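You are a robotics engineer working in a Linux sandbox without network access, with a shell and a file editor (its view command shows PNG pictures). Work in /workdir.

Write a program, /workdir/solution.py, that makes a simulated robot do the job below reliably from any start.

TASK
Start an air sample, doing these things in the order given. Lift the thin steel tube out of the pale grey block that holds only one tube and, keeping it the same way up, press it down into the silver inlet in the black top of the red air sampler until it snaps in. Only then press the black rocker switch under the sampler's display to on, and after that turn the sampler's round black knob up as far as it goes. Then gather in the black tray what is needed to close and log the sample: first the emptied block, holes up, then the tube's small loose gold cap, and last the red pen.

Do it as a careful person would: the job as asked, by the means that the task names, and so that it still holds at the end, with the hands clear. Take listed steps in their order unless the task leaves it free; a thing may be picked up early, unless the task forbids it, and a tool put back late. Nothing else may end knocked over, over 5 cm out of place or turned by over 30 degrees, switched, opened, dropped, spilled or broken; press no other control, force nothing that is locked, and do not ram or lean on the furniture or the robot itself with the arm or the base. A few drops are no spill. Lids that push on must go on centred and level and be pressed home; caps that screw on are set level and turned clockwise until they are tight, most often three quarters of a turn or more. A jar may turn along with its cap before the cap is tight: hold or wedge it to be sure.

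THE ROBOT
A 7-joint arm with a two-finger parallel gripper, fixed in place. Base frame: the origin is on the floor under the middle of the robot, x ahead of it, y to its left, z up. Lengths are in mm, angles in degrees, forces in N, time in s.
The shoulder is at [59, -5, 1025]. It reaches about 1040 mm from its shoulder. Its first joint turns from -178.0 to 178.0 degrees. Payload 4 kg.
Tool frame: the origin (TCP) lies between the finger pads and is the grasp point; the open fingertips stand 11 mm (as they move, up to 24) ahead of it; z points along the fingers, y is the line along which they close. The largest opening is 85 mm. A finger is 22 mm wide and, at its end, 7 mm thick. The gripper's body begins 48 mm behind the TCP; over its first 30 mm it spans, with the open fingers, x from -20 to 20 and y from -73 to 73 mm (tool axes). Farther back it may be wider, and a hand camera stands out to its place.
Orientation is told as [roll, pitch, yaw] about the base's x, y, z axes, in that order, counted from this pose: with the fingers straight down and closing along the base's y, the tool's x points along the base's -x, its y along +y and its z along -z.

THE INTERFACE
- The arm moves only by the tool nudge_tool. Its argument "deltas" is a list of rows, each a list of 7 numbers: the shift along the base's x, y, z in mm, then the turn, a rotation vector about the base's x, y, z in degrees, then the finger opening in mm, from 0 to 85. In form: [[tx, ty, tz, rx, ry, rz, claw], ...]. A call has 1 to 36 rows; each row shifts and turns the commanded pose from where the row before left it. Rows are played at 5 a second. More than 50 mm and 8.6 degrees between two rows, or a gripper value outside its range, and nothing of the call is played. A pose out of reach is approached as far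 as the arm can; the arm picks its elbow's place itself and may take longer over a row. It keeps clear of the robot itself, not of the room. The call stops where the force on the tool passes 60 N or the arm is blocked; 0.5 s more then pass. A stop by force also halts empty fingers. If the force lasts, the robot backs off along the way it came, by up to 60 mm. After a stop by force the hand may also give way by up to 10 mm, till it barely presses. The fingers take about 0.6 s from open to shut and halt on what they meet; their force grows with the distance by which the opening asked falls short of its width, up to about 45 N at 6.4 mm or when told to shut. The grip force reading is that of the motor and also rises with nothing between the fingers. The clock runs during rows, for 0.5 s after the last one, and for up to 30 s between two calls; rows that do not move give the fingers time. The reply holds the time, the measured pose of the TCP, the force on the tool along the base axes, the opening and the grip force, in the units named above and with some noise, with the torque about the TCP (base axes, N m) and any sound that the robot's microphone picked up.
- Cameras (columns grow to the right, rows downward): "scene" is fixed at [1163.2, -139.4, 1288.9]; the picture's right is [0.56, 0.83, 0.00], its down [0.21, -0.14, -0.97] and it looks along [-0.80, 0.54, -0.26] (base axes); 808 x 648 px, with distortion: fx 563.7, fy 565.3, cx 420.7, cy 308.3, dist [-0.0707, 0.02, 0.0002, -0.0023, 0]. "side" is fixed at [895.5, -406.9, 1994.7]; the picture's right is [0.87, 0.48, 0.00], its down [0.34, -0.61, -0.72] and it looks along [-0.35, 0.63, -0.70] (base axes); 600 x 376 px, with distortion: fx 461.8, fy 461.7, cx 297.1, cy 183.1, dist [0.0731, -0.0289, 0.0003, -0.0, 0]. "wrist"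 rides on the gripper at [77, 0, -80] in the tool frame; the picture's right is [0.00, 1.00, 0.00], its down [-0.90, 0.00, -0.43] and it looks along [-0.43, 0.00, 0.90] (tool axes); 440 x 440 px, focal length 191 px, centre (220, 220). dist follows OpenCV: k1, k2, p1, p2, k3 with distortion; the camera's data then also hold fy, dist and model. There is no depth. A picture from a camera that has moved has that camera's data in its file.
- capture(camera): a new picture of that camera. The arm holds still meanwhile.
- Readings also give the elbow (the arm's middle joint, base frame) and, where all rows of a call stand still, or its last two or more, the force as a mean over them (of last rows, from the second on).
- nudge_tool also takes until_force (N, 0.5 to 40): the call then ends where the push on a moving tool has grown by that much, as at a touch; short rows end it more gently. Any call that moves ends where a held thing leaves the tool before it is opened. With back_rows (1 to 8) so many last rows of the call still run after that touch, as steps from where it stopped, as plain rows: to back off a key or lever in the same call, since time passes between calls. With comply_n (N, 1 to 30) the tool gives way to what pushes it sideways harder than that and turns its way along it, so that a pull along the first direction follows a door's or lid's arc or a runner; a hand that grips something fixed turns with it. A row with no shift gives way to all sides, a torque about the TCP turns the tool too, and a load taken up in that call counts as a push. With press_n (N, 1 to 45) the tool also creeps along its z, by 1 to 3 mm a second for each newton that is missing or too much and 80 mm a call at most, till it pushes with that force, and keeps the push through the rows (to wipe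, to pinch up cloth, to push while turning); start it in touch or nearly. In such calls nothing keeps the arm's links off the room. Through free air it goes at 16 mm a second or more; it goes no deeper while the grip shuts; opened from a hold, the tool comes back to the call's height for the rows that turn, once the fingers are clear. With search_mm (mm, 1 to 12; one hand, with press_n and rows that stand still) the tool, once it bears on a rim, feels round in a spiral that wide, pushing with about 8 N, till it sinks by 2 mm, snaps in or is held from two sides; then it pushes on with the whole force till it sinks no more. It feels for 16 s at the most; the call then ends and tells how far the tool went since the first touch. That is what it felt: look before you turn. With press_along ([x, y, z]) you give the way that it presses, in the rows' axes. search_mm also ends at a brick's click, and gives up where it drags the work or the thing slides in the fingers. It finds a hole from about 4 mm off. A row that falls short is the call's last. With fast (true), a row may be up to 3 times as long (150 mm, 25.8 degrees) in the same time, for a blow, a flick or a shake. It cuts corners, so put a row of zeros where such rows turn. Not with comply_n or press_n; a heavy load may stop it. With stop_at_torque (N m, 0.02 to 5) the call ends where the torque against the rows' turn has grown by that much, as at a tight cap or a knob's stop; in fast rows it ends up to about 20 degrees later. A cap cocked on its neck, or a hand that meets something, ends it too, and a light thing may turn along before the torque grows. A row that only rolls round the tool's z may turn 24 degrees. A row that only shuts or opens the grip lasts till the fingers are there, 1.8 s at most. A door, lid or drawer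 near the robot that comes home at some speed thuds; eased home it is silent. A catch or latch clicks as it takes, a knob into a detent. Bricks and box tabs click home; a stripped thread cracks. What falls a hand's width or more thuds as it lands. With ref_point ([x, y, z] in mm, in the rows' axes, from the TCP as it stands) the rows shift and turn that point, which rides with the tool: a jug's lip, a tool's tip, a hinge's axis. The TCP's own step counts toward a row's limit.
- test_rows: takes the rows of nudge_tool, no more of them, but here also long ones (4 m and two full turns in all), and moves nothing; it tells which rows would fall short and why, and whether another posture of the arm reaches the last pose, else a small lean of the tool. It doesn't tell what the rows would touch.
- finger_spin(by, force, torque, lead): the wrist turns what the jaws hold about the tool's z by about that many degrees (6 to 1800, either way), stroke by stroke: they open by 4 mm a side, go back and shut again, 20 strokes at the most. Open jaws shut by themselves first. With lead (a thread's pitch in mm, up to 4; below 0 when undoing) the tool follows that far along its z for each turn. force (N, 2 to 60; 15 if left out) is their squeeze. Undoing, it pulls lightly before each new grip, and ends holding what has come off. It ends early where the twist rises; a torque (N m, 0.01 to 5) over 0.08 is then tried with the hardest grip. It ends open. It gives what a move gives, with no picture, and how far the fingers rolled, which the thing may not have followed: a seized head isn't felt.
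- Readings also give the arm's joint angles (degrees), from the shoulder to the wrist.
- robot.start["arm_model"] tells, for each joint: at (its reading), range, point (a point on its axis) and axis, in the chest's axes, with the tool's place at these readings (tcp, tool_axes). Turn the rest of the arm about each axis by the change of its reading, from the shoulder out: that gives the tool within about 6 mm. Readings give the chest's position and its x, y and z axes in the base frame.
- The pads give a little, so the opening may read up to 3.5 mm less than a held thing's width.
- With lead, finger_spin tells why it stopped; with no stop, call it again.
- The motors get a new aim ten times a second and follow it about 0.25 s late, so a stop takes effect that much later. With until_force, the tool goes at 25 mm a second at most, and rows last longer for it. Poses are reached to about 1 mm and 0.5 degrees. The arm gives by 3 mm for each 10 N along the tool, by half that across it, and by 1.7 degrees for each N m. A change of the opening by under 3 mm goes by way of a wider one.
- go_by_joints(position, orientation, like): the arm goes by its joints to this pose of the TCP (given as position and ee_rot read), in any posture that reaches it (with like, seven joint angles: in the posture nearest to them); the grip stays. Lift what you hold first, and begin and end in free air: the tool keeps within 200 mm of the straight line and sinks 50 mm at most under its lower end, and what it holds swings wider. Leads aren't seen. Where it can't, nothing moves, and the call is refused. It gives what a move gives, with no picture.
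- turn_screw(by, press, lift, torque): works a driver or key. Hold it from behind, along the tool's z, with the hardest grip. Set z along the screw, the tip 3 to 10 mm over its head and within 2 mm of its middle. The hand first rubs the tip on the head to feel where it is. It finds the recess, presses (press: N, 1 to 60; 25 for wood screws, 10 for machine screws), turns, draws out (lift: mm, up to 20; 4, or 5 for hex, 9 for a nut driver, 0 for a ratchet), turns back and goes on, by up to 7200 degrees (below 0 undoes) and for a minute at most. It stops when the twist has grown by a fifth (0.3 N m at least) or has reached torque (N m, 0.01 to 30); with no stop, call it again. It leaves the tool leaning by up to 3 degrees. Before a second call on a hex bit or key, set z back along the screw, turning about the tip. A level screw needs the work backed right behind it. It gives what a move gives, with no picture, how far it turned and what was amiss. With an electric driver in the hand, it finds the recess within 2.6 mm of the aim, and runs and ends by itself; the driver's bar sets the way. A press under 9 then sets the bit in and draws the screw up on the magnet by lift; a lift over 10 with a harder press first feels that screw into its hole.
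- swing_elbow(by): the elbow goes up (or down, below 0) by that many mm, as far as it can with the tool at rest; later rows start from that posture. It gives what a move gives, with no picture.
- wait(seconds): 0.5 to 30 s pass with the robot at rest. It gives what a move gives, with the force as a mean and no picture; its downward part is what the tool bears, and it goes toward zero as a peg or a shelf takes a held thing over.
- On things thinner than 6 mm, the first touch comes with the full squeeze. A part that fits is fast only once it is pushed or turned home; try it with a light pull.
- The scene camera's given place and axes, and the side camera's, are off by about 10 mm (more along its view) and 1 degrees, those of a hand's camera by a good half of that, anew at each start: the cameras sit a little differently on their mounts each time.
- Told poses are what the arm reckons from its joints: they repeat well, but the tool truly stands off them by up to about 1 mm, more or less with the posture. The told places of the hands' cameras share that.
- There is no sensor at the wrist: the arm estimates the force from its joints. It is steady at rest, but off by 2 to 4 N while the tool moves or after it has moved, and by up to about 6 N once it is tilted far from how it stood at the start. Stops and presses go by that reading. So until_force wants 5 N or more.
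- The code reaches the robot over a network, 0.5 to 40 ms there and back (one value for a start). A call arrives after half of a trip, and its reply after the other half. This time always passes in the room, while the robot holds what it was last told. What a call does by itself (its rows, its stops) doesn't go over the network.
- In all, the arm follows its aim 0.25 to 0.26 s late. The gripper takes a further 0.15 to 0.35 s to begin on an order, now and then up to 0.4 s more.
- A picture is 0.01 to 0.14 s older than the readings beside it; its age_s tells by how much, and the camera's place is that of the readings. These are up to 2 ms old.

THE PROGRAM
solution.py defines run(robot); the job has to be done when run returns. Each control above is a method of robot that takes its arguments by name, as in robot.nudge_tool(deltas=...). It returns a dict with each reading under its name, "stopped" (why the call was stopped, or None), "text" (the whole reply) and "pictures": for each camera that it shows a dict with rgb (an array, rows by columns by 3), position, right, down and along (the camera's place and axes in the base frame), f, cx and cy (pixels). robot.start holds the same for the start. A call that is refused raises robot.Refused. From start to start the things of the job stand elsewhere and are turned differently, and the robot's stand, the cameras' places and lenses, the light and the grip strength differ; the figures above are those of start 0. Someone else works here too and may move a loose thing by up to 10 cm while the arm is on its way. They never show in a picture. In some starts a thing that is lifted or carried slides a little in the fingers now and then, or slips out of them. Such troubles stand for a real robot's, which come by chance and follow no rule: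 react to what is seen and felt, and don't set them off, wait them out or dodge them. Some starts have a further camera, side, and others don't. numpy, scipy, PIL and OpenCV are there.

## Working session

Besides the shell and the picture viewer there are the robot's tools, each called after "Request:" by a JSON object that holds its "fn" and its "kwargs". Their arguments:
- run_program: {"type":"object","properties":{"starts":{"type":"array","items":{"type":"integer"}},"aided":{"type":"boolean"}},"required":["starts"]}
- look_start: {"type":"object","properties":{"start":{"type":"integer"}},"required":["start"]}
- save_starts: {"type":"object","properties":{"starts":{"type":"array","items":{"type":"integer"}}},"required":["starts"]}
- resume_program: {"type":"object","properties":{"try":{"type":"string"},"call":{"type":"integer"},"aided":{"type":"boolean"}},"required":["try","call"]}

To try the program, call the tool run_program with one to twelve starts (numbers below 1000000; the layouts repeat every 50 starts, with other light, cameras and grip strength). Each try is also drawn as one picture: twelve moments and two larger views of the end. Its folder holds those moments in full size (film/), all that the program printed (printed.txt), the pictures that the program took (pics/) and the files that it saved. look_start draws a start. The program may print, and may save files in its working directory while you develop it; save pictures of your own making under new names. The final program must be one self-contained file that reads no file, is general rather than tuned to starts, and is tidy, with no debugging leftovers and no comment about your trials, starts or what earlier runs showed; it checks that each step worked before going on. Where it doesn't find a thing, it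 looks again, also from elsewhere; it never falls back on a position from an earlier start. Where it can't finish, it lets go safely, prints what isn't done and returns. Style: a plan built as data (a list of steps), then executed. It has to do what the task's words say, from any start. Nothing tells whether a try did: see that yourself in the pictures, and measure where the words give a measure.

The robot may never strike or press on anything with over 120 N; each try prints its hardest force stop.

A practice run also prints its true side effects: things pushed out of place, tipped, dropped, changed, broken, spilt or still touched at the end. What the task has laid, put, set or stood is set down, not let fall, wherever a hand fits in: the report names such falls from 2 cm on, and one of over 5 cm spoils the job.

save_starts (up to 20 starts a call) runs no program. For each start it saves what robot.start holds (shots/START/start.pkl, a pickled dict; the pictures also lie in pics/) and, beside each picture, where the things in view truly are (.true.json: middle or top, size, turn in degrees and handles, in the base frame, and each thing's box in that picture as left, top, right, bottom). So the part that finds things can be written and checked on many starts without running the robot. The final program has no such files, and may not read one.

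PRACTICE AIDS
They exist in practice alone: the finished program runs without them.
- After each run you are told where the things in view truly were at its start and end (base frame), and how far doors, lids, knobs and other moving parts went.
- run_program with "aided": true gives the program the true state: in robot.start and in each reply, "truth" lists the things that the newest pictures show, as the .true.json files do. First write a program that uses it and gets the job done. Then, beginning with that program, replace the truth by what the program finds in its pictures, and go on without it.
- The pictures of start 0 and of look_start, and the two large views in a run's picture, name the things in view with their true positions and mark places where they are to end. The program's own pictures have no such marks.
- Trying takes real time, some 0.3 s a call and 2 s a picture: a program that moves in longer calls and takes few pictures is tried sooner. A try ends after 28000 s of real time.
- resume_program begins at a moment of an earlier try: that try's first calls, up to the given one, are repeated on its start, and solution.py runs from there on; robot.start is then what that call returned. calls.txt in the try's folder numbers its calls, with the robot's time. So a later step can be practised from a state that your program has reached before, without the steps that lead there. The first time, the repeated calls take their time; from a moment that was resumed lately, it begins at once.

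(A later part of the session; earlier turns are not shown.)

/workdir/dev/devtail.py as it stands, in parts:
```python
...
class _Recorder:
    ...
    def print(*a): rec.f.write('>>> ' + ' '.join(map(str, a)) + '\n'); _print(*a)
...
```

View /workdir/dev/a.png

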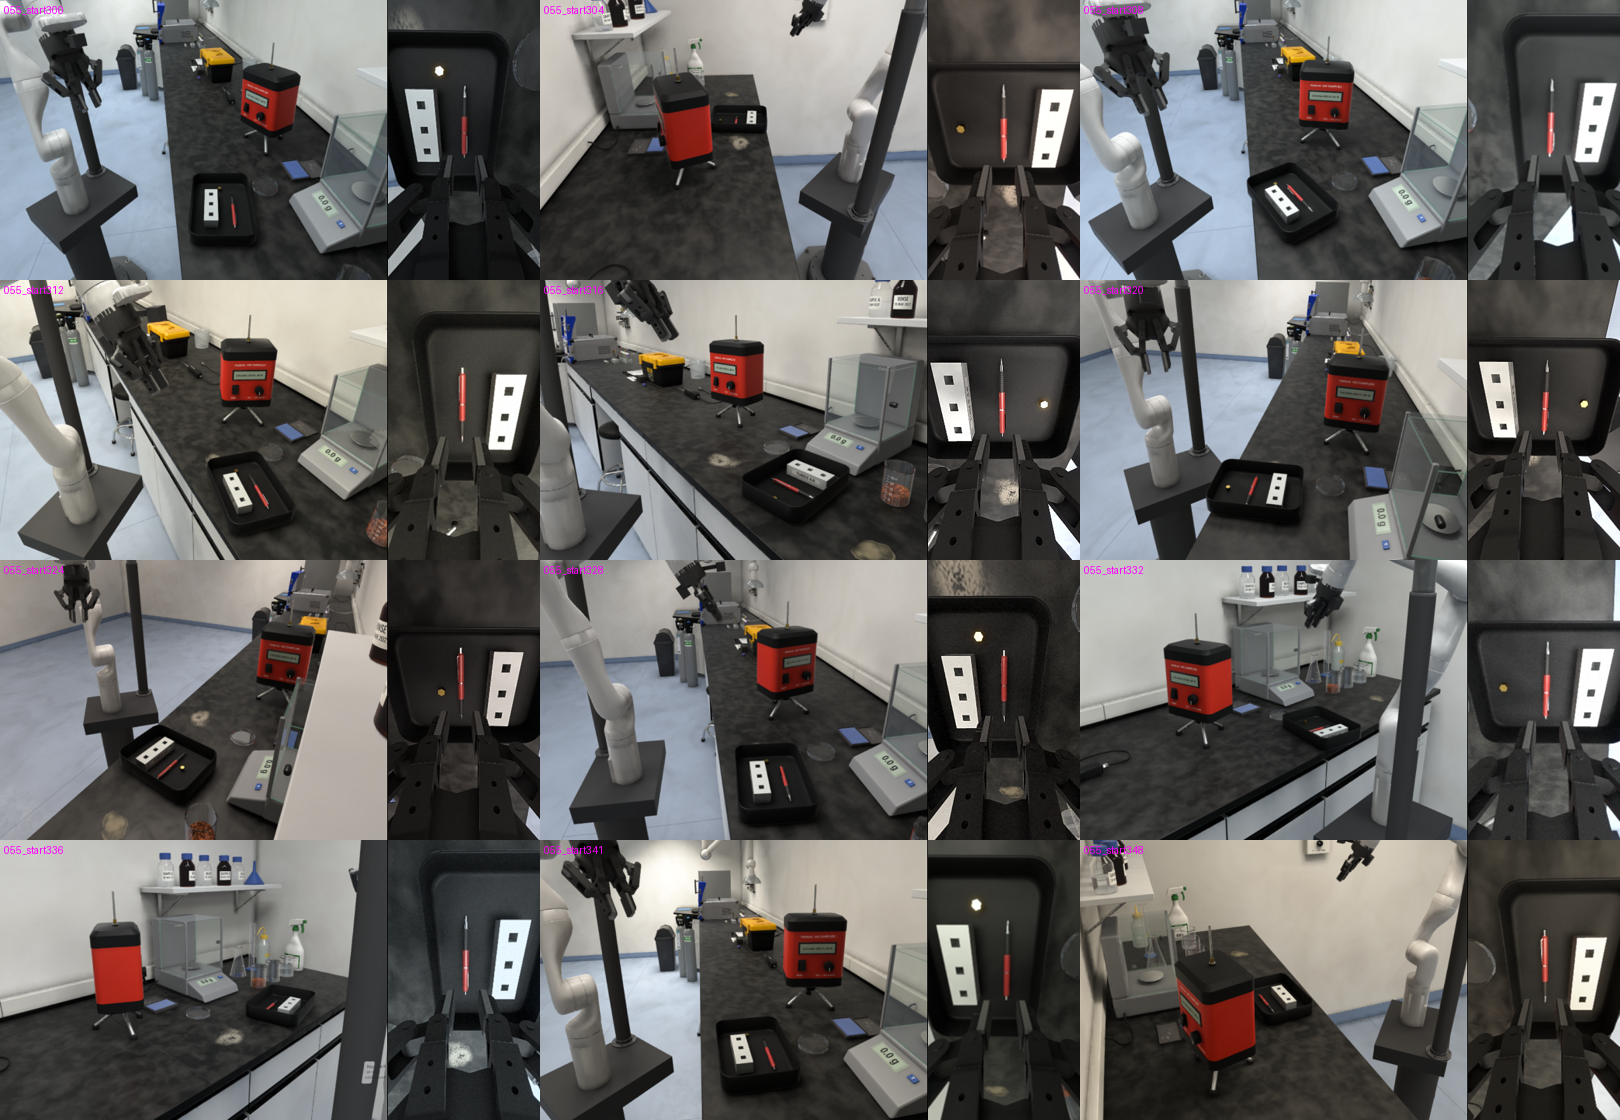

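Request:
{"fn": "run_program", "kwargs": {"starts": [301,305,309,313,317,321,325,329,333,337,339,345]}}

```text
start 301: the program ran to its end; ended at 509 s after 273 calls; force stops 0; side effects: none; picture: runs/056_start301/film.png
truly, at the start (base frame, mm): air sampler middle [523.0, 645.0, 1025.0], turned -161.0 degrees; sampler switch middle [541.0, 748.0, 1026.0], turned to -11.0 degrees (shut -11.0, open 11.0); flow knob middle [455.0, 721.0, 1026.0], turned to -0.0 degrees (shut 0.0, open 180.0); tube block middle [175.0, 687.0, 867.0], turned 21.0 degrees; black tray top [544.0, 247.0, 854.0], turned -45.0 degrees; tube cap middle [297.0, 481.0, 858.0], turned -45.0 degrees; pen middle [416.0, 482.0, 857.0], turned 121.0 degrees; black tray middle [544.0, 247.0, 877.0], turned -45.0 degrees
truly, at the end (base frame, mm): air sampler middle [520.0, 644.0, 1025.0], turned -161.0 degrees; sampler switch middle [537.0, 747.0, 1027.0], turned to 11.0 degrees (shut -11.0, open 11.0); flow knob middle [452.0, 720.0, 1026.0], turned to 180.0 degrees (shut 0.0, open 180.0); tube block middle [522.0, 225.0, 871.0], turned -45.0 degrees; black tray top [545.0, 248.0, 854.0], turned -45.0 degrees; pen middle [572.0, 276.0, 861.0], turned 135.0 degrees
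truly, parts that move: sampler switch turns from -11 (shut) to 11 (open) degrees: -11 at the start, -11 to 11 on the way, 11 at the end; flow knob turns from 0 (shut) to 180 (open) degrees: -0 at the start, -0 to 180 on the way, 180 at the end; record drawer slides from 0 (shut) to 360 (open) mm: 0 at the start, 0 to 0 on the way, 0 at the end; safety drawer slides from 0 (shut) to 360 (open) mm: 0 at the start, 0 to 0 on the way, 0 at the end; sample drawer slides from 0 (shut) to 360 (open) mm: 0 at the start, 0 to 0 on the way, 0 at the end; lab balance tare button slides from 0 (shut) to 2 (open) mm: -0 at the start, -0 to -0 on the way, -0 at the end
The job is done.

start 305: the program ran to its end; ended at 523 s after 261 calls; force stops 0; side effects: none; picture: runs/056_start305/film.png
truly, at the start (base frame, mm): air sampler middle [423.0, 631.0, 1025.0], turned -169.0 degrees; sampler switch middle [454.0, 730.0, 1026.0], turned to -11.0 degrees (shut -11.0, open 11.0); flow knob middle [366.0, 716.0, 1026.0], turned to -0.0 degrees (shut 0.0, open 180.0); tube block middle [8.0, 583.0, 867.0], turned -146.0 degrees; black tray top [455.0, 124.0, 854.0], turned -55.0 degrees; tube cap middle [191.0, 445.0, 858.0], turned -45.0 degrees; pen middle [257.0, 288.0, 857.0], turned -69.0 degrees; black tray middle [455.0, 124.0, 877.0], turned -55.0 degrees; petri dish middle [552.0, 354.0, 859.0], turned -45.0 degrees; beaker of silica gel middle [863.0, 99.0, 899.0], turned -45.0 degrees; lab balance tare button middle [807.0, 270.0, 913.0], slid to -0.0 (shut 0.0, open 2.0)
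truly, at the end (base frame, mm): air sampler middle [418.0, 630.0, 1025.0], turned -169.0 degrees; sampler switch middle [449.0, 729.0, 1027.0], turned to 11.0 degrees (shut -11.0, open 11.0); flow knob middle [360.0, 714.0, 1026.0], turned to 180.0 degrees (shut 0.0, open 180.0); tube block middle [426.0, 105.0, 871.0], turned 126.0 degrees; black tray top [455.0, 124.0, 854.0], turned -55.0 degrees; tube cap middle [400.0, 196.0, 862.0], turned -56.0 degrees; pen middle [482.0, 144.0, 861.0], turned -55.0 degrees; black tray middle [455.0, 124.0, 877.0], turned -55.0 degrees
truly, parts that move: sampler switch turns from -11 (shut) to 11 (open) degrees: -11 at the start, -11 to 11 on the way, 11 at the end; flow knob turns from 0 (shut) to 180 (open) degrees: -0 at the start, -0 to 180 on the way, 180 at the end; lab balance tare button slides from 0 (shut) to 2 (open) mm: -0 at the start, -0 to -0 on the way, -0 at the end; lab balance side door slides from 0 (shut) to 108 (open) mm: 0 at the start, 0 to 0 on the way, 0 at the end
The job is done.

start 309: the program ran to its end; ended at 282 s after 157 calls; force stops 0; side effects: none; picture: runs/056_start309/film.png
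truly, at the start (base frame, mm): air sampler middle [355.0, 573.0, 1025.0], turned -81.0 degrees; sampler switch middle [257.0, 609.0, 1026.0], turned to -11.0 degrees (shut -11.0, open 11.0); flow knob middle [268.0, 519.0, 1026.0], turned to -0.0 degrees (shut 0.0, open 180.0); tube block middle [99.0, 682.0, 867.0], turned -76.0 degrees; black tray top [455.0, 173.0, 854.0], turned -26.0 degrees; tube cap middle [191.0, 445.0, 858.0], turned -45.0 degrees; pen middle [200.0, 342.0, 857.0], turned -110.0 degrees; black tray middle [455.0, 173.0, 877.0], turned -26.0 degrees
truly, at the end (base frame, mm): air sampler middle [355.0, 573.0, 1025.0], turned -81.0 degrees; sampler switch middle [257.0, 609.0, 1027.0], turned to 11.0 degrees (shut -11.0, open 11.0); flow knob middle [268.0, 519.0, 1026.0], turned to 180.0 degrees (shut 0.0, open 180.0); tube block middle [438.0, 146.0, 871.0], turned -26.0 degrees; black tray top [451.0, 175.0, 854.0], turned -26.0 degrees; tube cap middle [370.0, 214.0, 862.0], turned -100.0 degrees; pen middle [471.0, 208.0, 861.0], turned 154.0 degrees
truly, parts that move: sampler switch turns from -11 (shut) to 11 (open) degrees: -11 at the start, -11 to 11 on the way, 11 at the end; flow knob turns from 0 (shut) to 180 (open) degrees: -0 at the start, -0 to 180 on the way, 180 at the end; record drawer slides from 0 (shut) to 360 (open) mm: 0 at the start, 0 to 0 on the way, 0 at the end; safety drawer slides from 0 (shut) to 360 (open) mm: 0 at the start, 0 to 0 on the way, 0 at the end
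The job is done.

start 313: the program ran to its end; ended at 360 s after 197 calls; force stops 0; side effects: none; picture: runs/056_start313/film.png
truly, at the start (base frame, mm): air sampler middle [465.0, 541.0, 1025.0], turned -155.0 degrees; sampler switch middle [471.0, 644.0, 1026.0], turned to -11.0 degrees (shut -11.0, open 11.0); flow knob middle [388.0, 608.0, 1026.0], turned to -0.0 degrees (shut 0.0, open 180.0); tube block middle [110.0, 764.0, 867.0], turned -24.0 degrees; black tray top [646.0, 204.0, 854.0], turned 52.0 degrees; tube cap middle [262.0, 516.0, 858.0], turned -45.0 degrees; pen middle [306.0, 388.0, 857.0], turned 25.0 degrees; black tray middle [646.0, 204.0, 877.0], turned 52.0 degrees
truly, at the end (base frame, mm): air sampler middle [464.0, 541.0, 1025.0], turned -155.0 degrees; sampler switch middle [471.0, 645.0, 1027.0], turned to 11.0 degrees (shut -11.0, open 11.0); flow knob middle [389.0, 610.0, 1026.0], turned to 180.0 degrees (shut 0.0, open 180.0); tube block middle [610.0, 159.0, 871.0], turned -38.0 degrees; black tray top [646.0, 204.0, 854.0], turned 52.0 degrees; pen middle [652.0, 217.0, 861.0], turned -37.0 degrees
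truly, parts that move: sampler switch turns from -11 (shut) to 11 (open) degrees: -11 at the start, -11 to 11 on the way, 11 at the end; flow knob turns from 0 (shut) to 180 (open) degrees: -0 at the start, -0 to 180 on the way, 180 at the end; lab balance side door slides from 0 (shut) to 108 (open) mm: 0 at the start, 0 to 0 on the way, 0 at the end
put the block in the tray: stopped in row 11: the held thing left the tool; the commanded pose is now the measured one
The job is done.

start 317: the program ran to its end; ended at 302 s after 158 calls; force stops 0; side effects: none; picture: runs/056_start317/film.png
truly, at the start (base frame, mm): air sampler middle [471.0, 600.0, 1025.0], turned -131.0 degrees; sampler switch middle [434.0, 698.0, 1026.0], turned to -11.0 degrees (shut -11.0, open 11.0); flow knob middle [373.0, 631.0, 1026.0], turned to -0.0 degrees (shut 0.0, open 180.0); tube block middle [164.0, 669.0, 867.0], turned -4.0 degrees; black tray top [639.0, 100.0, 854.0], turned -81.0 degrees; tube cap middle [226.0, 481.0, 858.0], turned -45.0 degrees; pen middle [211.0, 368.0, 857.0], turned 117.0 degrees; black tray middle [639.0, 100.0, 877.0], turned -81.0 degrees
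truly, at the end (base frame, mm): air sampler middle [470.0, 600.0, 1025.0], turned -131.0 degrees; sampler switch middle [434.0, 698.0, 1027.0], turned to 11.0 degrees (shut -11.0, open 11.0); flow knob middle [373.0, 632.0, 1026.0], turned to 180.0 degrees (shut 0.0, open 180.0); tube block middle [606.0, 94.0, 871.0], turned -80.0 degrees; black tray top [639.0, 100.0, 854.0], turned -81.0 degrees; tube cap middle [623.0, 188.0, 862.0], turned -56.0 degrees; pen middle [676.0, 106.0, 861.0], turned 100.0 degrees
truly, parts that move: sampler switch turns from -11 (shut) to 11 (open) degrees: -11 at the start, -11 to 11 on the way, 11 at the end; flow knob turns from 0 (shut) to 180 (open) degrees: -0 at the start, -0 to 180 on the way, 180 at the end; record drawer slides from 0 (shut) to 360 (open) mm: 0 at the start, 0 to 0 on the way, 0 at the end; safety drawer slides from 0 (shut) to 360 (open) mm: 0 at the start, 0 to 0 on the way, 0 at the end; lab balance tare button slides from 0 (shut) to 2 (open) mm: -0 at the start, -0 to -0 on the way, -0 at the end; cloth drawer slides from 0 (shut) to 360 (open) mm: 0 at the start, 0 to 0 on the way, 0 at the end; lab balance side door slides from 0 (shut) to 108 (open) mm: 0 at the start, 0 to 0 on the way, 0 at the end
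The job is done.

start 321: the program ran to its end; ended at 519 s after 262 calls; force stops 0; side effects: none; picture: runs/056_start321/film.png
truly, at the start (base frame, mm): air sampler middle [381.0, 632.0, 1025.0], turned 101.0 degrees; sampler switch middle [480.0, 601.0, 1026.0], turned to -11.0 degrees (shut -11.0, open 11.0); flow knob middle [465.0, 690.0, 1026.0], turned to -0.0 degrees (shut 0.0, open 180.0); tube block middle [27.0, 689.0, 867.0], turned 17.0 degrees; black tray top [640.0, 136.0, 854.0], turned -141.0 degrees; tube cap middle [226.0, 481.0, 858.0], turned -45.0 degrees; pen middle [334.0, 264.0, 857.0], turned 21.0 degrees; black tray middle [640.0, 136.0, 877.0], turned -141.0 degrees
truly, at the end (base frame, mm): air sampler middle [379.0, 629.0, 1025.0], turned 101.0 degrees; sampler switch middle [478.0, 598.0, 1027.0], turned to 11.0 degrees (shut -11.0, open 11.0); flow knob middle [463.0, 687.0, 1026.0], turned to 180.0 degrees (shut 0.0, open 180.0); tube block middle [688.0, 173.0, 871.0], turned -51.0 degrees; black tray top [640.0, 136.0, 854.0], turned -142.0 degrees; tube cap middle [570.0, 81.0, 862.0], turned -57.0 degrees; pen middle [628.0, 127.0, 861.0], turned -52.0 degrees
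truly, parts that move: sampler switch turns from -11 (shut) to 11 (open) degrees: -11 at the start, -11 to 11 on the way, 11 at the end; flow knob turns from 0 (shut) to 180 (open) degrees: -0 at the start, -0 to 180 on the way, 180 at the end; lab balance tare button slides from 0 (shut) to 2 (open) mm: -0 at the start, -0 to -0 on the way, -0 at the end; lab balance side door slides from 0 (shut) to 108 (open) mm: 0 at the start, 0 to 0 on the way, 0 at the end
The job is done.

start 325: the program ran to its end; ended at 491 s after 233 calls; force stops 0; side effects: none; picture: runs/056_start325/film.png
truly, at the start (base frame, mm): air sampler middle [656.0, 150.0, 1025.0], turned 93.0 degrees; sampler switch middle [749.0, 105.0, 1026.0], turned to -11.0 degrees (shut -11.0, open 11.0); flow knob middle [748.0, 195.0, 1026.0], turned to -0.0 degrees (shut 0.0, open 180.0); tube block middle [436.0, 444.0, 867.0], turned 18.0 degrees; black tray top [425.0, -228.0, 854.0], turned -58.0 degrees; tube cap middle [450.0, 180.0, 858.0], turned -90.0 degrees; pen middle [444.0, 58.0, 857.0], turned -119.0 degrees; black tray middle [425.0, -228.0, 877.0], turned -58.0 degrees; petri dish middle [640.0, -140.0, 859.0], turned -90.0 degrees; ink pad middle [820.0, -80.0, 860.0], turned -90.0 degrees; lab balance tare button middle [761.0, -380.0, 913.0], slid to -0.0 (shut 0.0, open 2.0)
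truly, at the end (base frame, mm): air sampler middle [665.0, 148.0, 1025.0], turned 92.0 degrees; sampler switch middle [758.0, 102.0, 1027.0], turned to 11.0 degrees (shut -11.0, open 11.0); flow knob middle [757.0, 192.0, 1026.0], turned to 180.0 degrees (shut 0.0, open 180.0); tube block middle [398.0, -242.0, 871.0], turned -58.0 degrees; black tray top [425.0, -228.0, 854.0], turned -58.0 degrees; tube cap middle [377.0, -151.0, 862.0], turned -148.0 degrees; pen middle [459.0, -207.0, 861.0], turned 121.0 degrees; sorbent tube middle [680.0, 149.0, 1246.0], turned 97.0 degrees
truly, parts that move: sampler switch turns from -11 (shut) to 11 (open) degrees: -11 at the start, -11 to 11 on the way, 11 at the end; flow knob turns from 0 (shut) to 180 (open) degrees: -0 at the start, -0 to 180 on the way, 180 at the end; lab balance tare button slides from 0 (shut) to 2 (open) mm: -0 at the start, -0 to -0 on the way, -0 at the end; record drawer slides from 0 (shut) to 360 (open) mm: 0 at the start, 0 to 0 on the way, 0 at the end; sample drawer slides from 0 (shut) to 360 (open) mm: 0 at the start, 0 to 0 on the way, 0 at the end; lab balance side door slides from 0 (shut) to 108 (open) mm: 0 at the start, 0 to 0 on the way, 0 at the end
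The job is done.

start 329: the program ran to its end; ended at 419 s after 225 calls; force stops 0; side effects: none; picture: runs/056_start329/film.png
truly, at the start (base frame, mm): air sampler middle [362.0, 568.0, 1025.0], turned 115.0 degrees; sampler switch middle [465.0, 561.0, 1026.0], turned to -11.0 degrees (shut -11.0, open 11.0); flow knob middle [430.0, 644.0, 1026.0], turned to -0.0 degrees (shut 0.0, open 180.0); tube block middle [75.0, 659.0, 867.0], turned -16.0 degrees; black tray top [537.0, 112.0, 854.0], turned -49.0 degrees; tube cap middle [191.0, 445.0, 858.0], turned -45.0 degrees; pen middle [417.0, 303.0, 857.0], turned -123.0 degrees; black tray middle [537.0, 112.0, 877.0], turned -49.0 degrees
truly, at the end (base frame, mm): air sampler middle [361.0, 567.0, 1025.0], turned 114.0 degrees; sampler switch middle [465.0, 559.0, 1027.0], turned to 11.0 degrees (shut -11.0, open 11.0); flow knob middle [431.0, 642.0, 1026.0], turned to 180.0 degrees (shut 0.0, open 180.0); tube block middle [512.0, 92.0, 871.0], turned -48.0 degrees; black tray top [537.0, 112.0, 854.0], turned -49.0 degrees; tube cap middle [597.0, 44.0, 862.0], turned -45.0 degrees; pen middle [566.0, 138.0, 861.0], turned 131.0 degrees
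truly, parts that move: sampler switch turns from -11 (shut) to 11 (open) degrees: -11 at the start, -11 to 11 on the way, 11 at the end; flow knob turns from 0 (shut) to 180 (open) degrees: -0 at the start, -0 to 180 on the way, 180 at the end; lab balance tare button slides from 0 (shut) to 2 (open) mm: -0 at the start, -0 to -0 on the way, -0 at the end; lab balance side door slides from 0 (shut) to 108 (open) mm: 0 at the start, 0 to 0 on the way, 0 at the end
The job is done.

start 333: the program ran to its end; ended at 641 s after 361 calls; force stops 0; side effects: none; picture: runs/056_start333/film.png
truly, at the start (base frame, mm): air sampler middle [377.0, 609.0, 1025.0], turned 79.0 degrees; sampler switch middle [458.0, 543.0, 1026.0], turned to -11.0 degrees (shut -11.0, open 11.0); flow knob middle [477.0, 631.0, 1026.0], turned to -0.0 degrees (shut 0.0, open 180.0); tube block middle [37.0, 699.0, 867.0], turned 61.0 degrees; black tray top [479.0, 167.0, 854.0], turned 123.0 degrees; tube cap middle [226.0, 481.0, 858.0], turned -45.0 degrees; pen middle [262.0, 375.0, 857.0], turned 162.0 degrees; black tray middle [479.0, 167.0, 877.0], turned 123.0 degrees
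truly, at the end (base frame, mm): air sampler middle [377.0, 612.0, 1025.0], turned 79.0 degrees; sampler switch middle [456.0, 545.0, 1027.0], turned to 11.0 degrees (shut -11.0, open 11.0); flow knob middle [477.0, 632.0, 1026.0], turned to 180.0 degrees (shut 0.0, open 180.0); tube block middle [449.0, 150.0, 871.0], turned 122.0 degrees; black tray top [480.0, 167.0, 854.0], turned 123.0 degrees; tube cap middle [428.0, 244.0, 862.0], turned -41.0 degrees; pen middle [512.0, 189.0, 861.0], turned 122.0 degrees
truly, parts that move: sampler switch turns from -11 (shut) to 11 (open) degrees: -11 at the start, -11 to 11 on the way, 11 at the end; flow knob turns from 0 (shut) to 180 (open) degrees: -0 at the start, -0 to 180 on the way, 180 at the end; lab balance tare button slides from 0 (shut) to 2 (open) mm: -0 at the start, -0 to -0 on the way, -0 at the end; lab balance side door slides from 0 (shut) to 108 (open) mm: 0 at the start, 0 to 0 on the way, 0 at the end
The job is done.

start 337: the program ran to its end; ended at 257 s after 146 calls; force stops 0; side effects: none; picture: runs/056_start337/film.png
truly, at the start (base frame, mm): air sampler middle [662.0, 149.0, 1025.0], turned -76.0 degrees; sampler switch middle [561.0, 176.0, 1026.0], turned to -11.0 degrees (shut -11.0, open 11.0); flow knob middle [580.0, 88.0, 1026.0], turned to -0.0 degrees (shut 0.0, open 180.0); tube block middle [428.0, 458.0, 867.0], turned -39.0 degrees; black tray top [486.0, -269.0, 854.0], turned -4.0 degrees; tube cap middle [500.0, 230.0, 858.0], turned -90.0 degrees; pen middle [390.0, -20.0, 857.0], turned -89.0 degrees; black tray middle [486.0, -269.0, 877.0], turned -4.0 degrees; petri dish middle [690.0, -90.0, 859.0], turned -90.0 degrees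; safety drawer middle [543.0, -245.0, 719.0], slid to 0.0 (shut 0.0, open 360.0)
truly, at the end (base frame, mm): air sampler middle [662.0, 149.0, 1025.0], turned -76.0 degrees; sampler switch middle [561.0, 175.0, 1027.0], turned to 11.0 degrees (shut -11.0, open 11.0); flow knob middle [580.0, 87.0, 1026.0], turned to 180.0 degrees (shut 0.0, open 180.0); tube block middle [429.0, -265.0, 871.0], turned -94.0 degrees; black tray top [486.0, -269.0, 854.0], turned -4.0 degrees; tube cap middle [574.0, -277.0, 862.0], turned -125.0 degrees; pen middle [499.0, -272.0, 861.0], turned -94.0 degrees; sorbent tube middle [647.0, 145.0, 1246.0], turned -60.0 degrees
truly, parts that move: sampler switch turns from -11 (shut) to 11 (open) degrees: -11 at the start, -11 to 11 on the way, 11 at the end; flow knob turns from 0 (shut) to 180 (open) degrees: -0 at the start, -0 to 180 on the way, 180 at the end; safety drawer slides from 0 (shut) to 360 (open) mm: 0 at the start, 0 to 0 on the way, 0 at the end; record drawer slides from 0 (shut) to 360 (open) mm: 0 at the start, 0 to 0 on the way, 0 at the end; sample drawer slides from 0 (shut) to 360 (open) mm: 0 at the start, 0 to 0 on the way, 0 at the end; lab balance tare button slides from 0 (shut) to 2 (open) mm: -0 at the start, -0 to -0 on the way, -0 at the end; lab balance side door slides from 0 (shut) to 108 (open) mm: 0 at the start, 0 to 0 on the way, 0 at the end; cloth drawer slides from 0 (shut) to 360 (open) mm: 0 at the start, 0 to 0 on the way, 0 at the end
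put the cap in the tray: the way is no longer open
The job is done.

start 339: the program ran to its end; ended at 466 s after 240 calls; force stops 0; side effects: none; picture: runs/056_start339/film.png
truly, at the start (base frame, mm): air sampler middle [780.0, 177.0, 1025.0], turned 166.0 degrees; sampler switch middle [851.0, 253.0, 1026.0], turned to -11.0 degrees (shut -11.0, open 11.0); flow knob middle [764.0, 278.0, 1026.0], turned to -0.0 degrees (shut 0.0, open 180.0); tube block middle [526.0, 504.0, 867.0], turned 15.0 degrees; black tray top [478.0, -136.0, 854.0], turned 9.0 degrees; tube cap middle [500.0, 180.0, 858.0], turned -90.0 degrees; pen middle [540.0, 61.0, 857.0], turned -176.0 degrees; black tray middle [478.0, -136.0, 877.0], turned 9.0 degrees; petri dish middle [690.0, -140.0, 859.0], turned -90.0 degrees
truly, at the end (base frame, mm): air sampler middle [777.0, 174.0, 1025.0], turned 166.0 degrees; sampler switch middle [848.0, 250.0, 1027.0], turned to 11.0 degrees (shut -11.0, open 11.0); flow knob middle [761.0, 275.0, 1026.0], turned to 179.9 degrees (shut 0.0, open 180.0); tube block middle [536.0, -125.0, 871.0], turned -81.0 degrees; black tray top [478.0, -136.0, 854.0], turned 9.0 degrees; tube cap middle [389.0, -151.0, 862.0], turned -81.0 degrees; pen middle [463.0, -140.0, 861.0], turned 99.0 degrees; black tray middle [478.0, -136.0, 877.0], turned 9.0 degrees
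truly, parts that move: sampler switch turns from -11 (shut) to 11 (open) degrees: -11 at the start, -11 to 11 on the way, 11 at the end; flow knob turns from 0 (shut) to 180 (open) degrees: -0 at the start, -0 to 180 on the way, 179.9 at the end; record drawer slides from 0 (shut) to 360 (open) mm: 0 at the start, 0 to 0 on the way, 0 at the end; sample drawer slides from 0 (shut) to 360 (open) mm: 0 at the start, 0 to 0 on the way, 0 at the end; safety drawer slides from 0 (shut) to 360 (open) mm: 0 at the start, 0 to 0 on the way, 0 at the end
The job is done.

start 345: the program ran to its end; ended at 550 s after 281 calls; force stops 0; side effects: none; picture: runs/056_start345/film.png
truly, at the start (base frame, mm): air sampler middle [343.0, 711.0, 1025.0], turned 86.0 degrees; sampler switch middle [430.0, 654.0, 1026.0], turned to -11.0 degrees (shut -11.0, open 11.0); flow knob middle [439.0, 744.0, 1026.0], turned to -0.0 degrees (shut 0.0, open 180.0); tube block middle [1.0, 781.0, 867.0], turned 78.0 degrees; black tray top [503.0, 147.0, 854.0], turned 148.0 degrees; tube cap middle [191.0, 516.0, 858.0], turned -45.0 degrees; pen middle [304.0, 438.0, 857.0], turned -125.0 degrees; black tray middle [503.0, 147.0, 877.0], turned 148.0 degrees
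truly, at the end (base frame, mm): air sampler middle [339.0, 720.0, 1025.0], turned 86.0 degrees; sampler switch middle [426.0, 663.0, 1027.0], turned to 11.0 degrees (shut -11.0, open 11.0); flow knob middle [436.0, 753.0, 1026.0], turned to 180.0 degrees (shut 0.0, open 180.0); tube block middle [484.0, 120.0, 871.0], turned -31.0 degrees; black tray top [501.0, 149.0, 854.0], turned 148.0 degrees; tube cap middle [423.0, 196.0, 862.0], turned -60.0 degrees; pen middle [526.0, 178.0, 861.0], turned 149.0 degrees
truly, parts that move: sampler switch turns from -11 (shut) to 11 (open) degrees: -11 at the start, -11 to 11 on the way, 11 at the end; flow knob turns from 0 (shut) to 180 (open) degrees: -0 at the start, -0 to 180 on the way, 180 at the end; lab balance tare button slides from 0 (shut) to 2 (open) mm: -0 at the start, -0 to -0 on the way, -0 at the end; lab balance side door slides from 0 (shut) to 108 (open) mm: 0 at the start, 0 to 0 on the way, 0 at the end
The job is done.
```

```bash
cd /workdir; cat > dev/ends2.py <<'E'
import sys,glob,os
from PIL import Image, ImageDraw
runs=sorted(glob.glob(f'/workdir/runs/{sys.argv[1]}_*'))
W,H=640,300
M=Image.new('RGB',(W*3,H*((len(runs)+2)//3)))
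for i,r in enumerate(runs):
    a=Image.open(sorted(glob.glob(r+'/film/*'))[-1]).convert('RGB').crop((90,50,550,380)).resize((418,H))
    b=Image.open(r+'/film.png').convert('RGB').crop((760,600,1160,860))
    b=Image.open(sorted(glob.glob(r+'/pics/*_wrist.png'))[-1]).convert('RGB').crop((57,0,383,440)).resize((W-418,H))
    M.paste(a,(W*(i%3),H*(i//3))); M.paste(b,(W*(i%3)+a.width,H*(i//3)))
    ImageDraw.Draw(M).text((W*(i%3)+4,H*(i//3)+4),os.path.basename(r),fill=(255,0,255))
M.save('/workdir/dev/a.png')
E
python dev/ends2.py 056; python - <<'E'
from PIL import Image
ims=[Image.open(f'/workdir/runs/{r}/film.png').convert('RGB').crop((0,600,1280,1000)) for r in ('056_start301','056_start313')]
M=Image.new('RGB',(1280,800)); M.paste(ims[0],(0,0)); M.paste(ims[1],(0,400)); M.save('/workdir/dev/b.png')
E
```

```text
(no output)
```

View /workdir/dev/a.png

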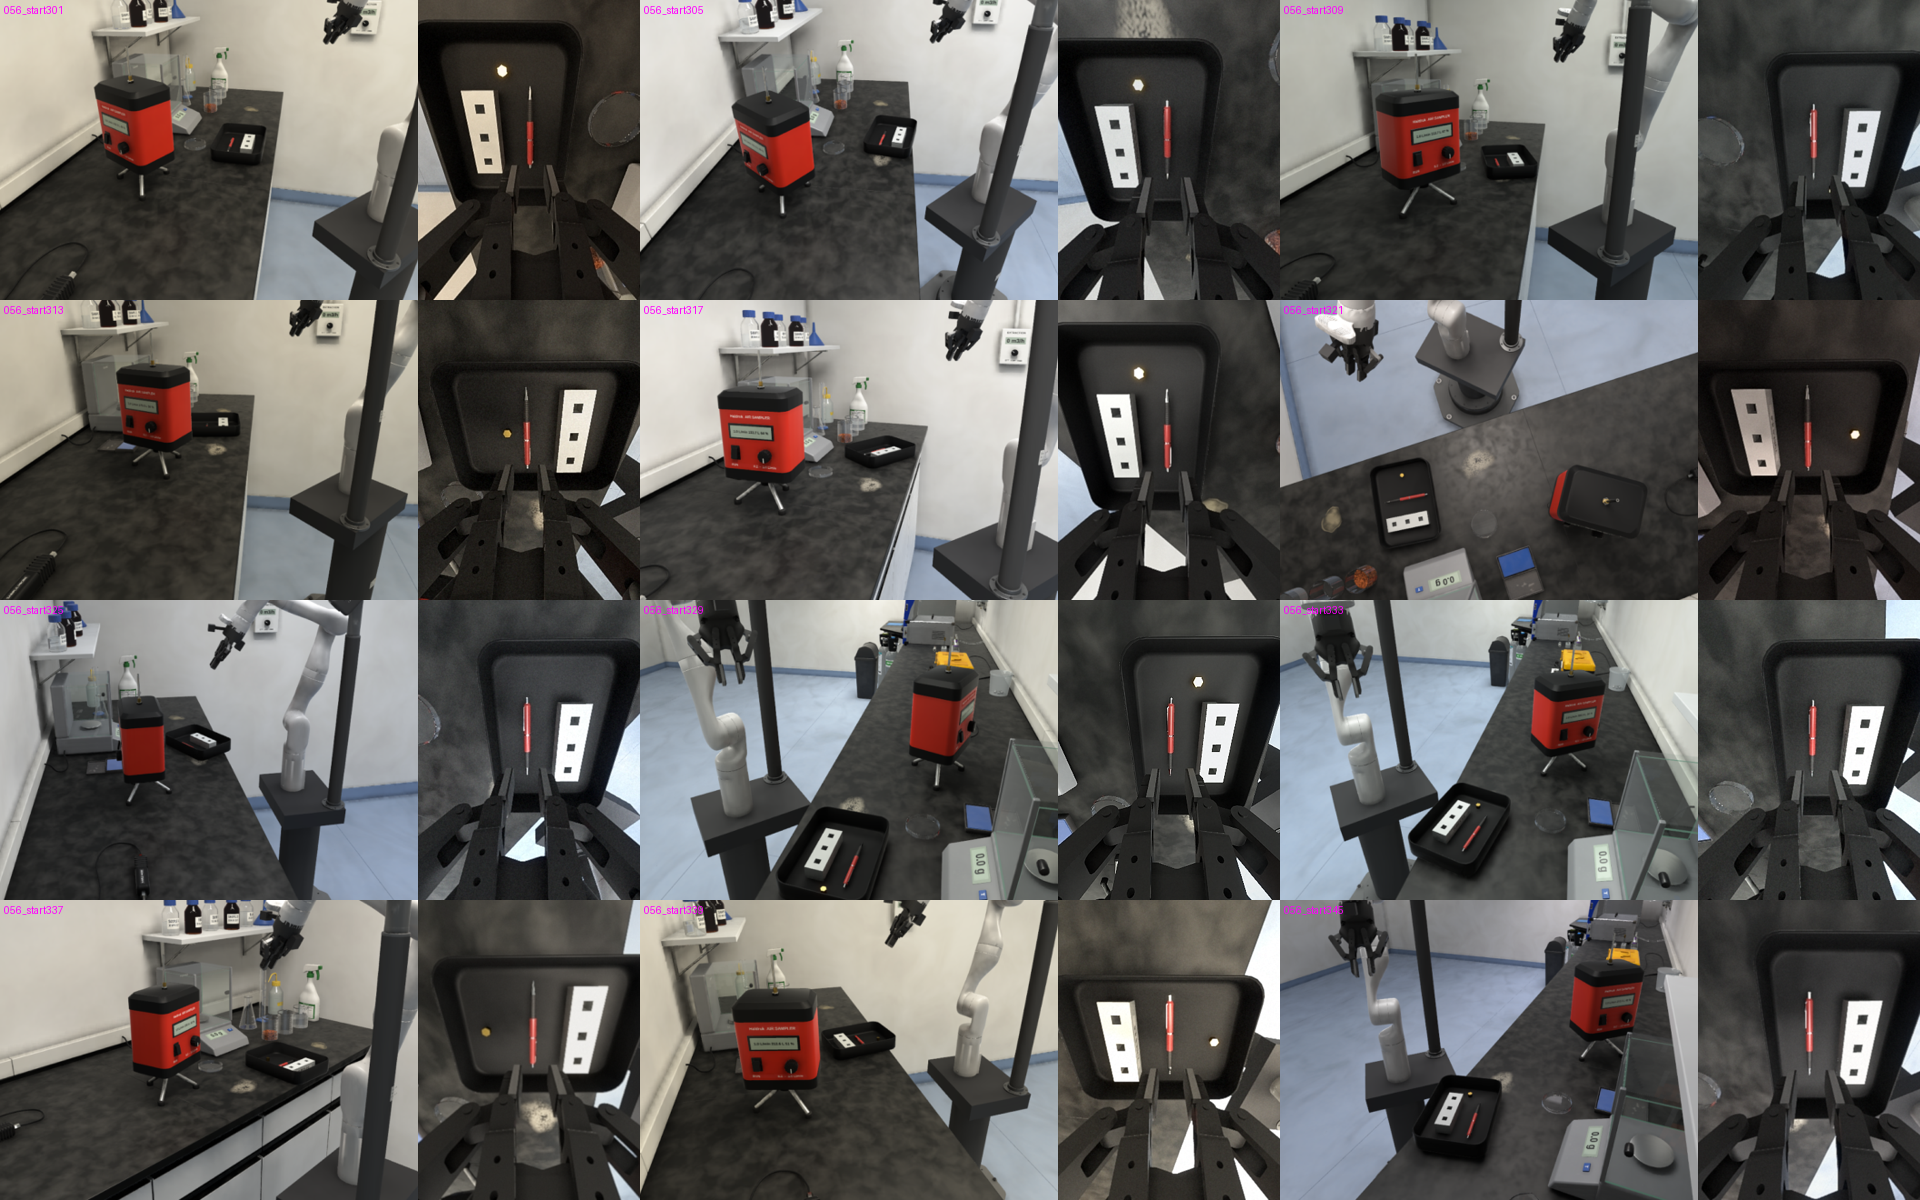

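View /workdir/dev/b.png

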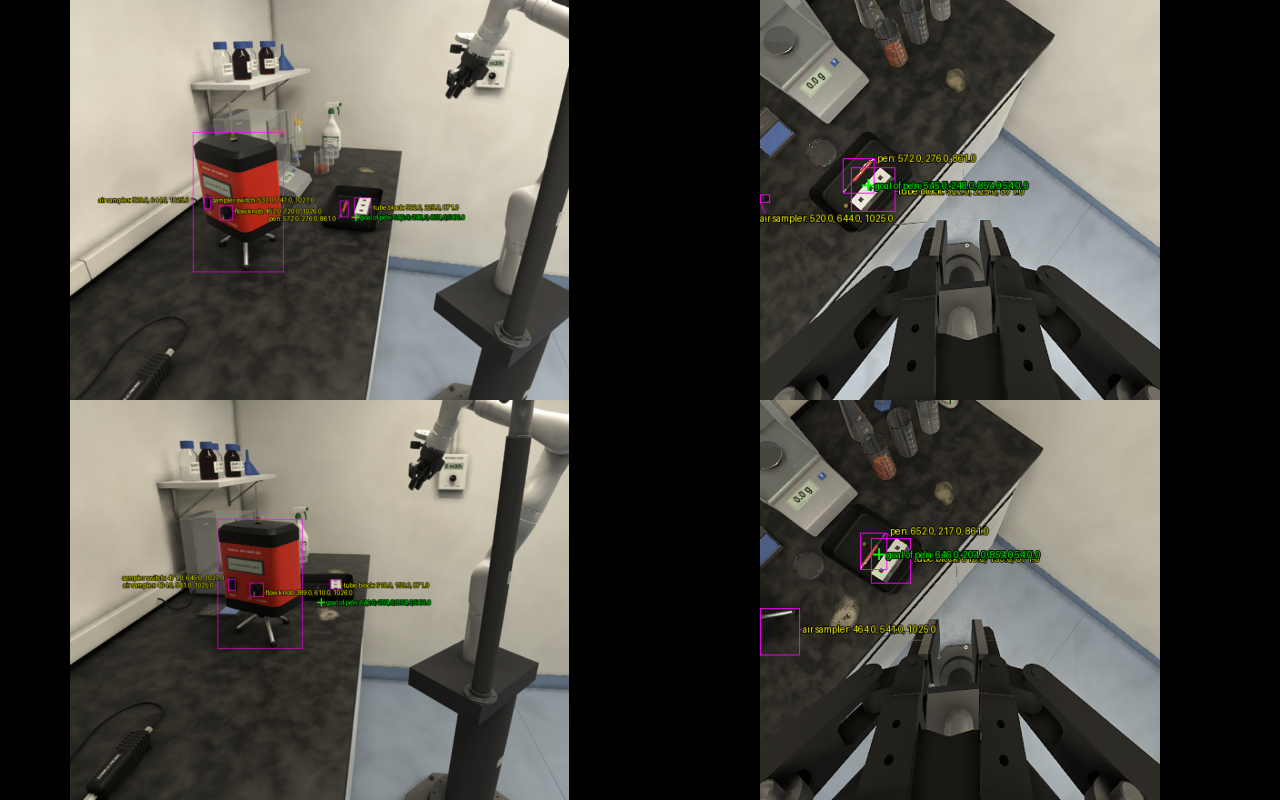

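```bash
cd /workdir; cat > dev/tops.py <<'E'
import sys,glob,os,numpy as np,cv2
runs=sorted(sum([glob.glob(f'/workdir/runs/{a}_*') for a in sys.argv[1:]],[]))
T=[]
for r in runs:
    im=cv2.imread(sorted(glob.glob(r+'/film/*'))[-1]); f=im.astype(int)
    m=((f[...,2]-np.maximum(f[...,0],f[...,1]))>45).astype(np.uint8)&(f[...,1]<0.5*f[...,2])
    n,l,s,c=cv2.connectedComponentsWithStats(m.astype(np.uint8)); k=1+np.argmax(s[1:,4]); x,y,w,h=s[k,:4]
    cx,cy=(x+w//2,y-18) if h>w*0.6 and w>30 else (x+50,y+20)
    p=cv2.copyMakeBorder(im,80,80,80,80,cv2.BORDER_CONSTANT)[cy+80-50:cy+80+30,cx+80-40:cx+80+40]
    p=cv2.resize((255*(p/255)**0.8).astype(np.uint8),(240,240),interpolation=cv2.INTER_CUBIC)
    cv2.putText(p,os.path.basename(r)[9:],(3,14),0,0.5,(255,0,255),1); T.append(p)
while len(T)%6: T.append(T[0]*0)
cv2.imwrite('/workdir/dev/a.png',np.vstack([np.hstack(T[i:i+6]) for i in range(0,len(T),6)]))
E
python dev/tops.py 055 056; head -5 runs/056_start333/calls.txt | cut -c1-200; awk '{print $2,$3}' runs/056_start333/calls.txt | head -0; grep -c . runs/056_start333/calls.txt; grep -h -i -o "heard[^;]*" runs/05[56]_*/calls.txt | sort | uniq -c
```

```text
1 1.2 s nudge_tool
2 3.6 s go_by_joints
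3 6.1 s go_by_joints
4 8.5 s go_by_joints
5 11.0 s go_by_joints
360
```

View /workdir/dev/a.png

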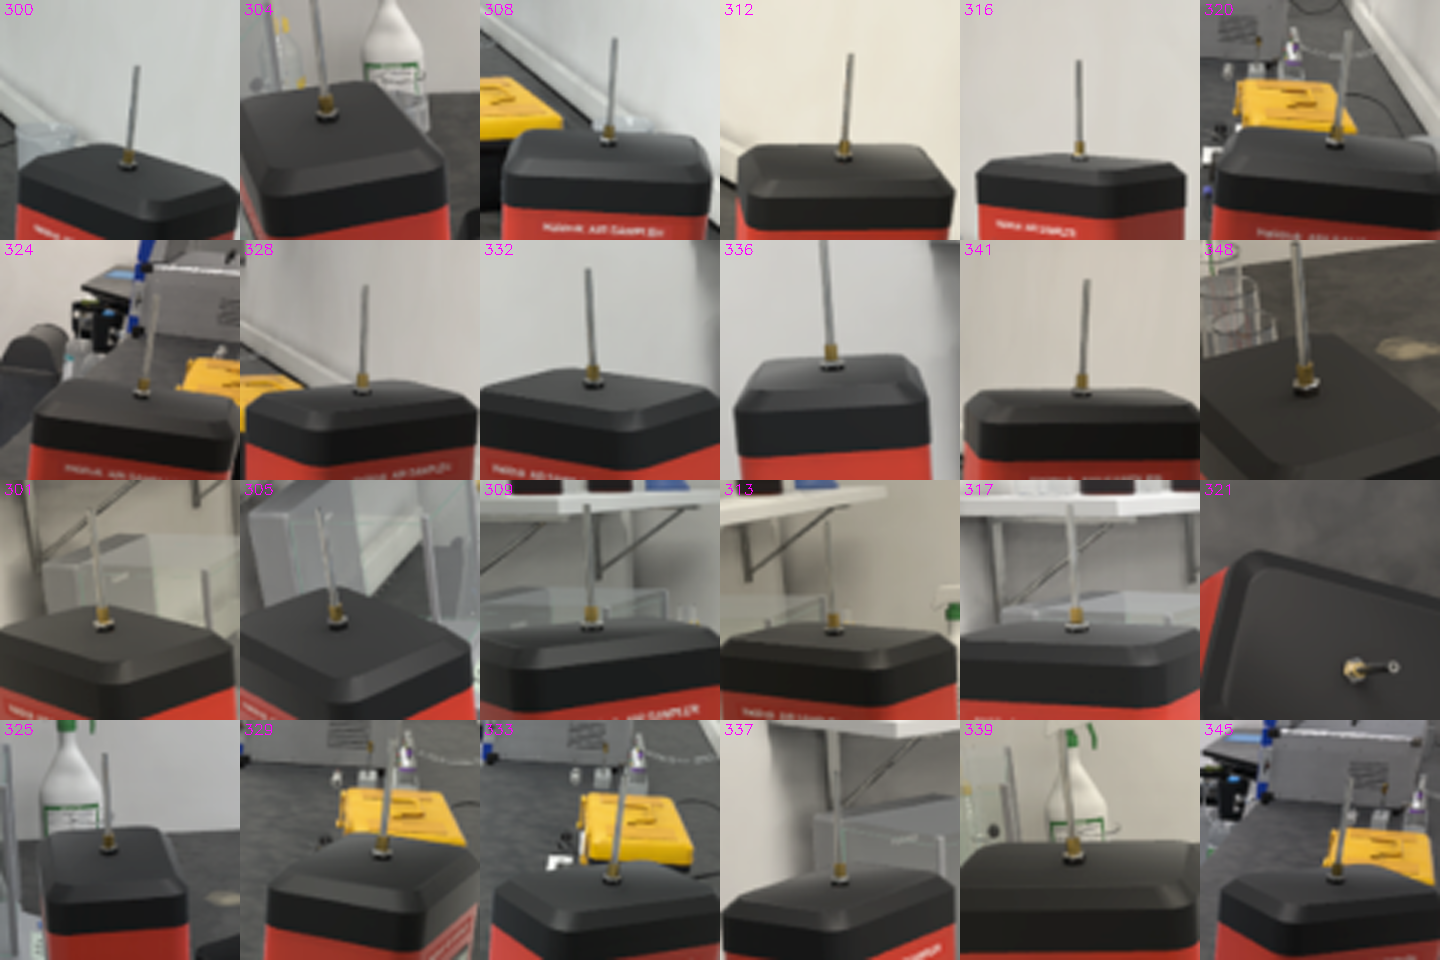

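```bash
cd /workdir; cmp solution.py runs/056_start333/solution.py && cmp solution.py runs/055_start300/solution.py && echo same; tail -5 solution.py; python - <<'E'
import itertools
for r in ('056_start333',):
    L=[l.split() for l in open(f'/workdir/runs/{r}/calls.txt')]
    print(' '.join(f'{k[:4]}×{len(g)}@{g[0][1]}' for k,g in ((k,list(g)) for k,g in itertools.groupby(L,key=lambda l:l[3])) if k!='wait'))
E
for r in runs/05[56]_*; do grep -v "job is done" $r/printed.txt | sed "s|^|$(basename $r): |" | cut -c1-130; done
python - <<'E'
from PIL import Image, ImageDraw
import glob
fs=sorted(glob.glob('/workdir/runs/055_start316/pics/*_wrist.png'))[-12:-4]
M=Image.new('RGB',(1320,660))
for i,f in enumerate(fs):
    M.paste(Image.open(f).convert('RGB').resize((330,330)),(330*(i%4),330*(i//4))); ImageDraw.Draw(M).text((330*(i%4)+4,330*(i//4)+4),f[-13:],fill=(255,255,0))
M.save('/workdir/dev/a.png')
E
```

```text
same
    for number, step in enumerate(PLAN):
        if not perform(job, step):
            print("Not done: " + "; ".join(left.title for left in PLAN[number:]))
            return
    print("The job is done.")
nudg×1@1.2 go_b×4@3.6 capt×1@12.0 test×1@12.0 nudg×1@13.9 capt×1@14.9 go_b×6@16.6 capt×1@27.4 go_b×5@29.1 capt×1@37.5 test×1@37.5 nudg×1@39.7 capt×1@40.8 test×1@40.8 nudg×1@42.9 capt×1@43.9 nudg×1@55.5 test×1@56.7 nudg×1@60.0 capt×1@61.0 go_b×9@63.2 capt×1@80.1 go_b×6@82.5 capt×1@93.5 test×1@94.0 nudg×1@95.9 capt×1@96.9 go_b×9@99.1 capt×1@118.0 go_b×7@120.5 capt×1@134.6 test×1@134.6 nudg×1@137.2 capt×1@138.2 go_b×5@140.8 capt×1@149.9 go_b×5@151.8 capt×1@160.2 test×1@160.3 nudg×1@162.4 capt×1@163.4 test×1@163.4 nudg×1@165.5 capt×1@166.5 go_b×2@170.4 nudg×9@174.1 go_b×4@203.3 capt×1@211.6 go_b×8@213.6 capt×1@229.1 go_b×7@231.6 capt×1@245.2 go_b×4@247.3 capt×1@256.2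 go_b×9@258.5 nudg×1@274.4 capt×1@275.4 nudg×12@280.4 capt×1@311.2 go_b×3@314.0 nudg×1@320.5 capt×1@321.5 nudg×4@326.5 test×1@335.0 nudg×2@337.3 capt×1@339.9 nudg×1@345.0 capt×1@346.0 nudg×4@348.3 capt×1@357.8 nudg×4@360.6 capt×1@370.0 nudg×4@372.1 capt×1@381.4 nudg×1@383.9 test×1@383.9 nudg×1@387.2 capt×1@388.3 go_b×7@390.2 capt×1@404.1 go_b×5@406.6 nudg×9@416.3 test×1@442.8 nudg×1@444.8 capt×1@445.8 go_b×8@447.7 capt×1@463.3 go_b×6@465.6 capt×1@476.6 test×1@477.1 nudg×1@479.2 capt×1@480.2 go_b×8@483.5 capt×1@499.9 go_b×7@502.6 capt×1@516.6 test×1@516.6 nudg×1@518.5 capt×1@519.5 go_b×5@521.1 capt×1@530.0 go_b×3@532.0 capt×1@536.7 test×1@536.8 nudg×1@539.0 capt×1@540.0 test×1@540.1 nudg×1@542.2 capt×1@543.2 test×1@545.1 nudg×2@550.6 capt×1@553.0 nudg×1@557.8 capt×1@558.8 nudg×7@560.8 capt×1@578.1 test×1@579.5 nudg×2@582.6 capt×1@585.0 nudg×8@590.0 capt×1@605.8 test×1@606.2 nudg×2@610.9 capt×1@613.2 nudg×1@618.2 capt×1@619.2 nudg×7@620.6 capt×1@634.7 go_b×2@638.1
055_start304: press the tube into the inlet: the tube slipped out
055_start308: put the cap in the tray: the way is no longer open
055_start316: put the block in the tray: the hand met something
055_start316: put the cap in the tray: stopped in row 17: the held thing left the tool; the commanded pose is now the measured one
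055_start320: put the pen in the tray: stopped in row 9: the held thing left the tool; the commanded pose is now the measured one
055_start328: put the cap in the tray: the way is no longer open
056_start313: put the block in the tray: stopped in row 11: the held thing left the tool; the commanded pose is now the measured o
056_start337: put the cap in the tray: the way is no longer open
```

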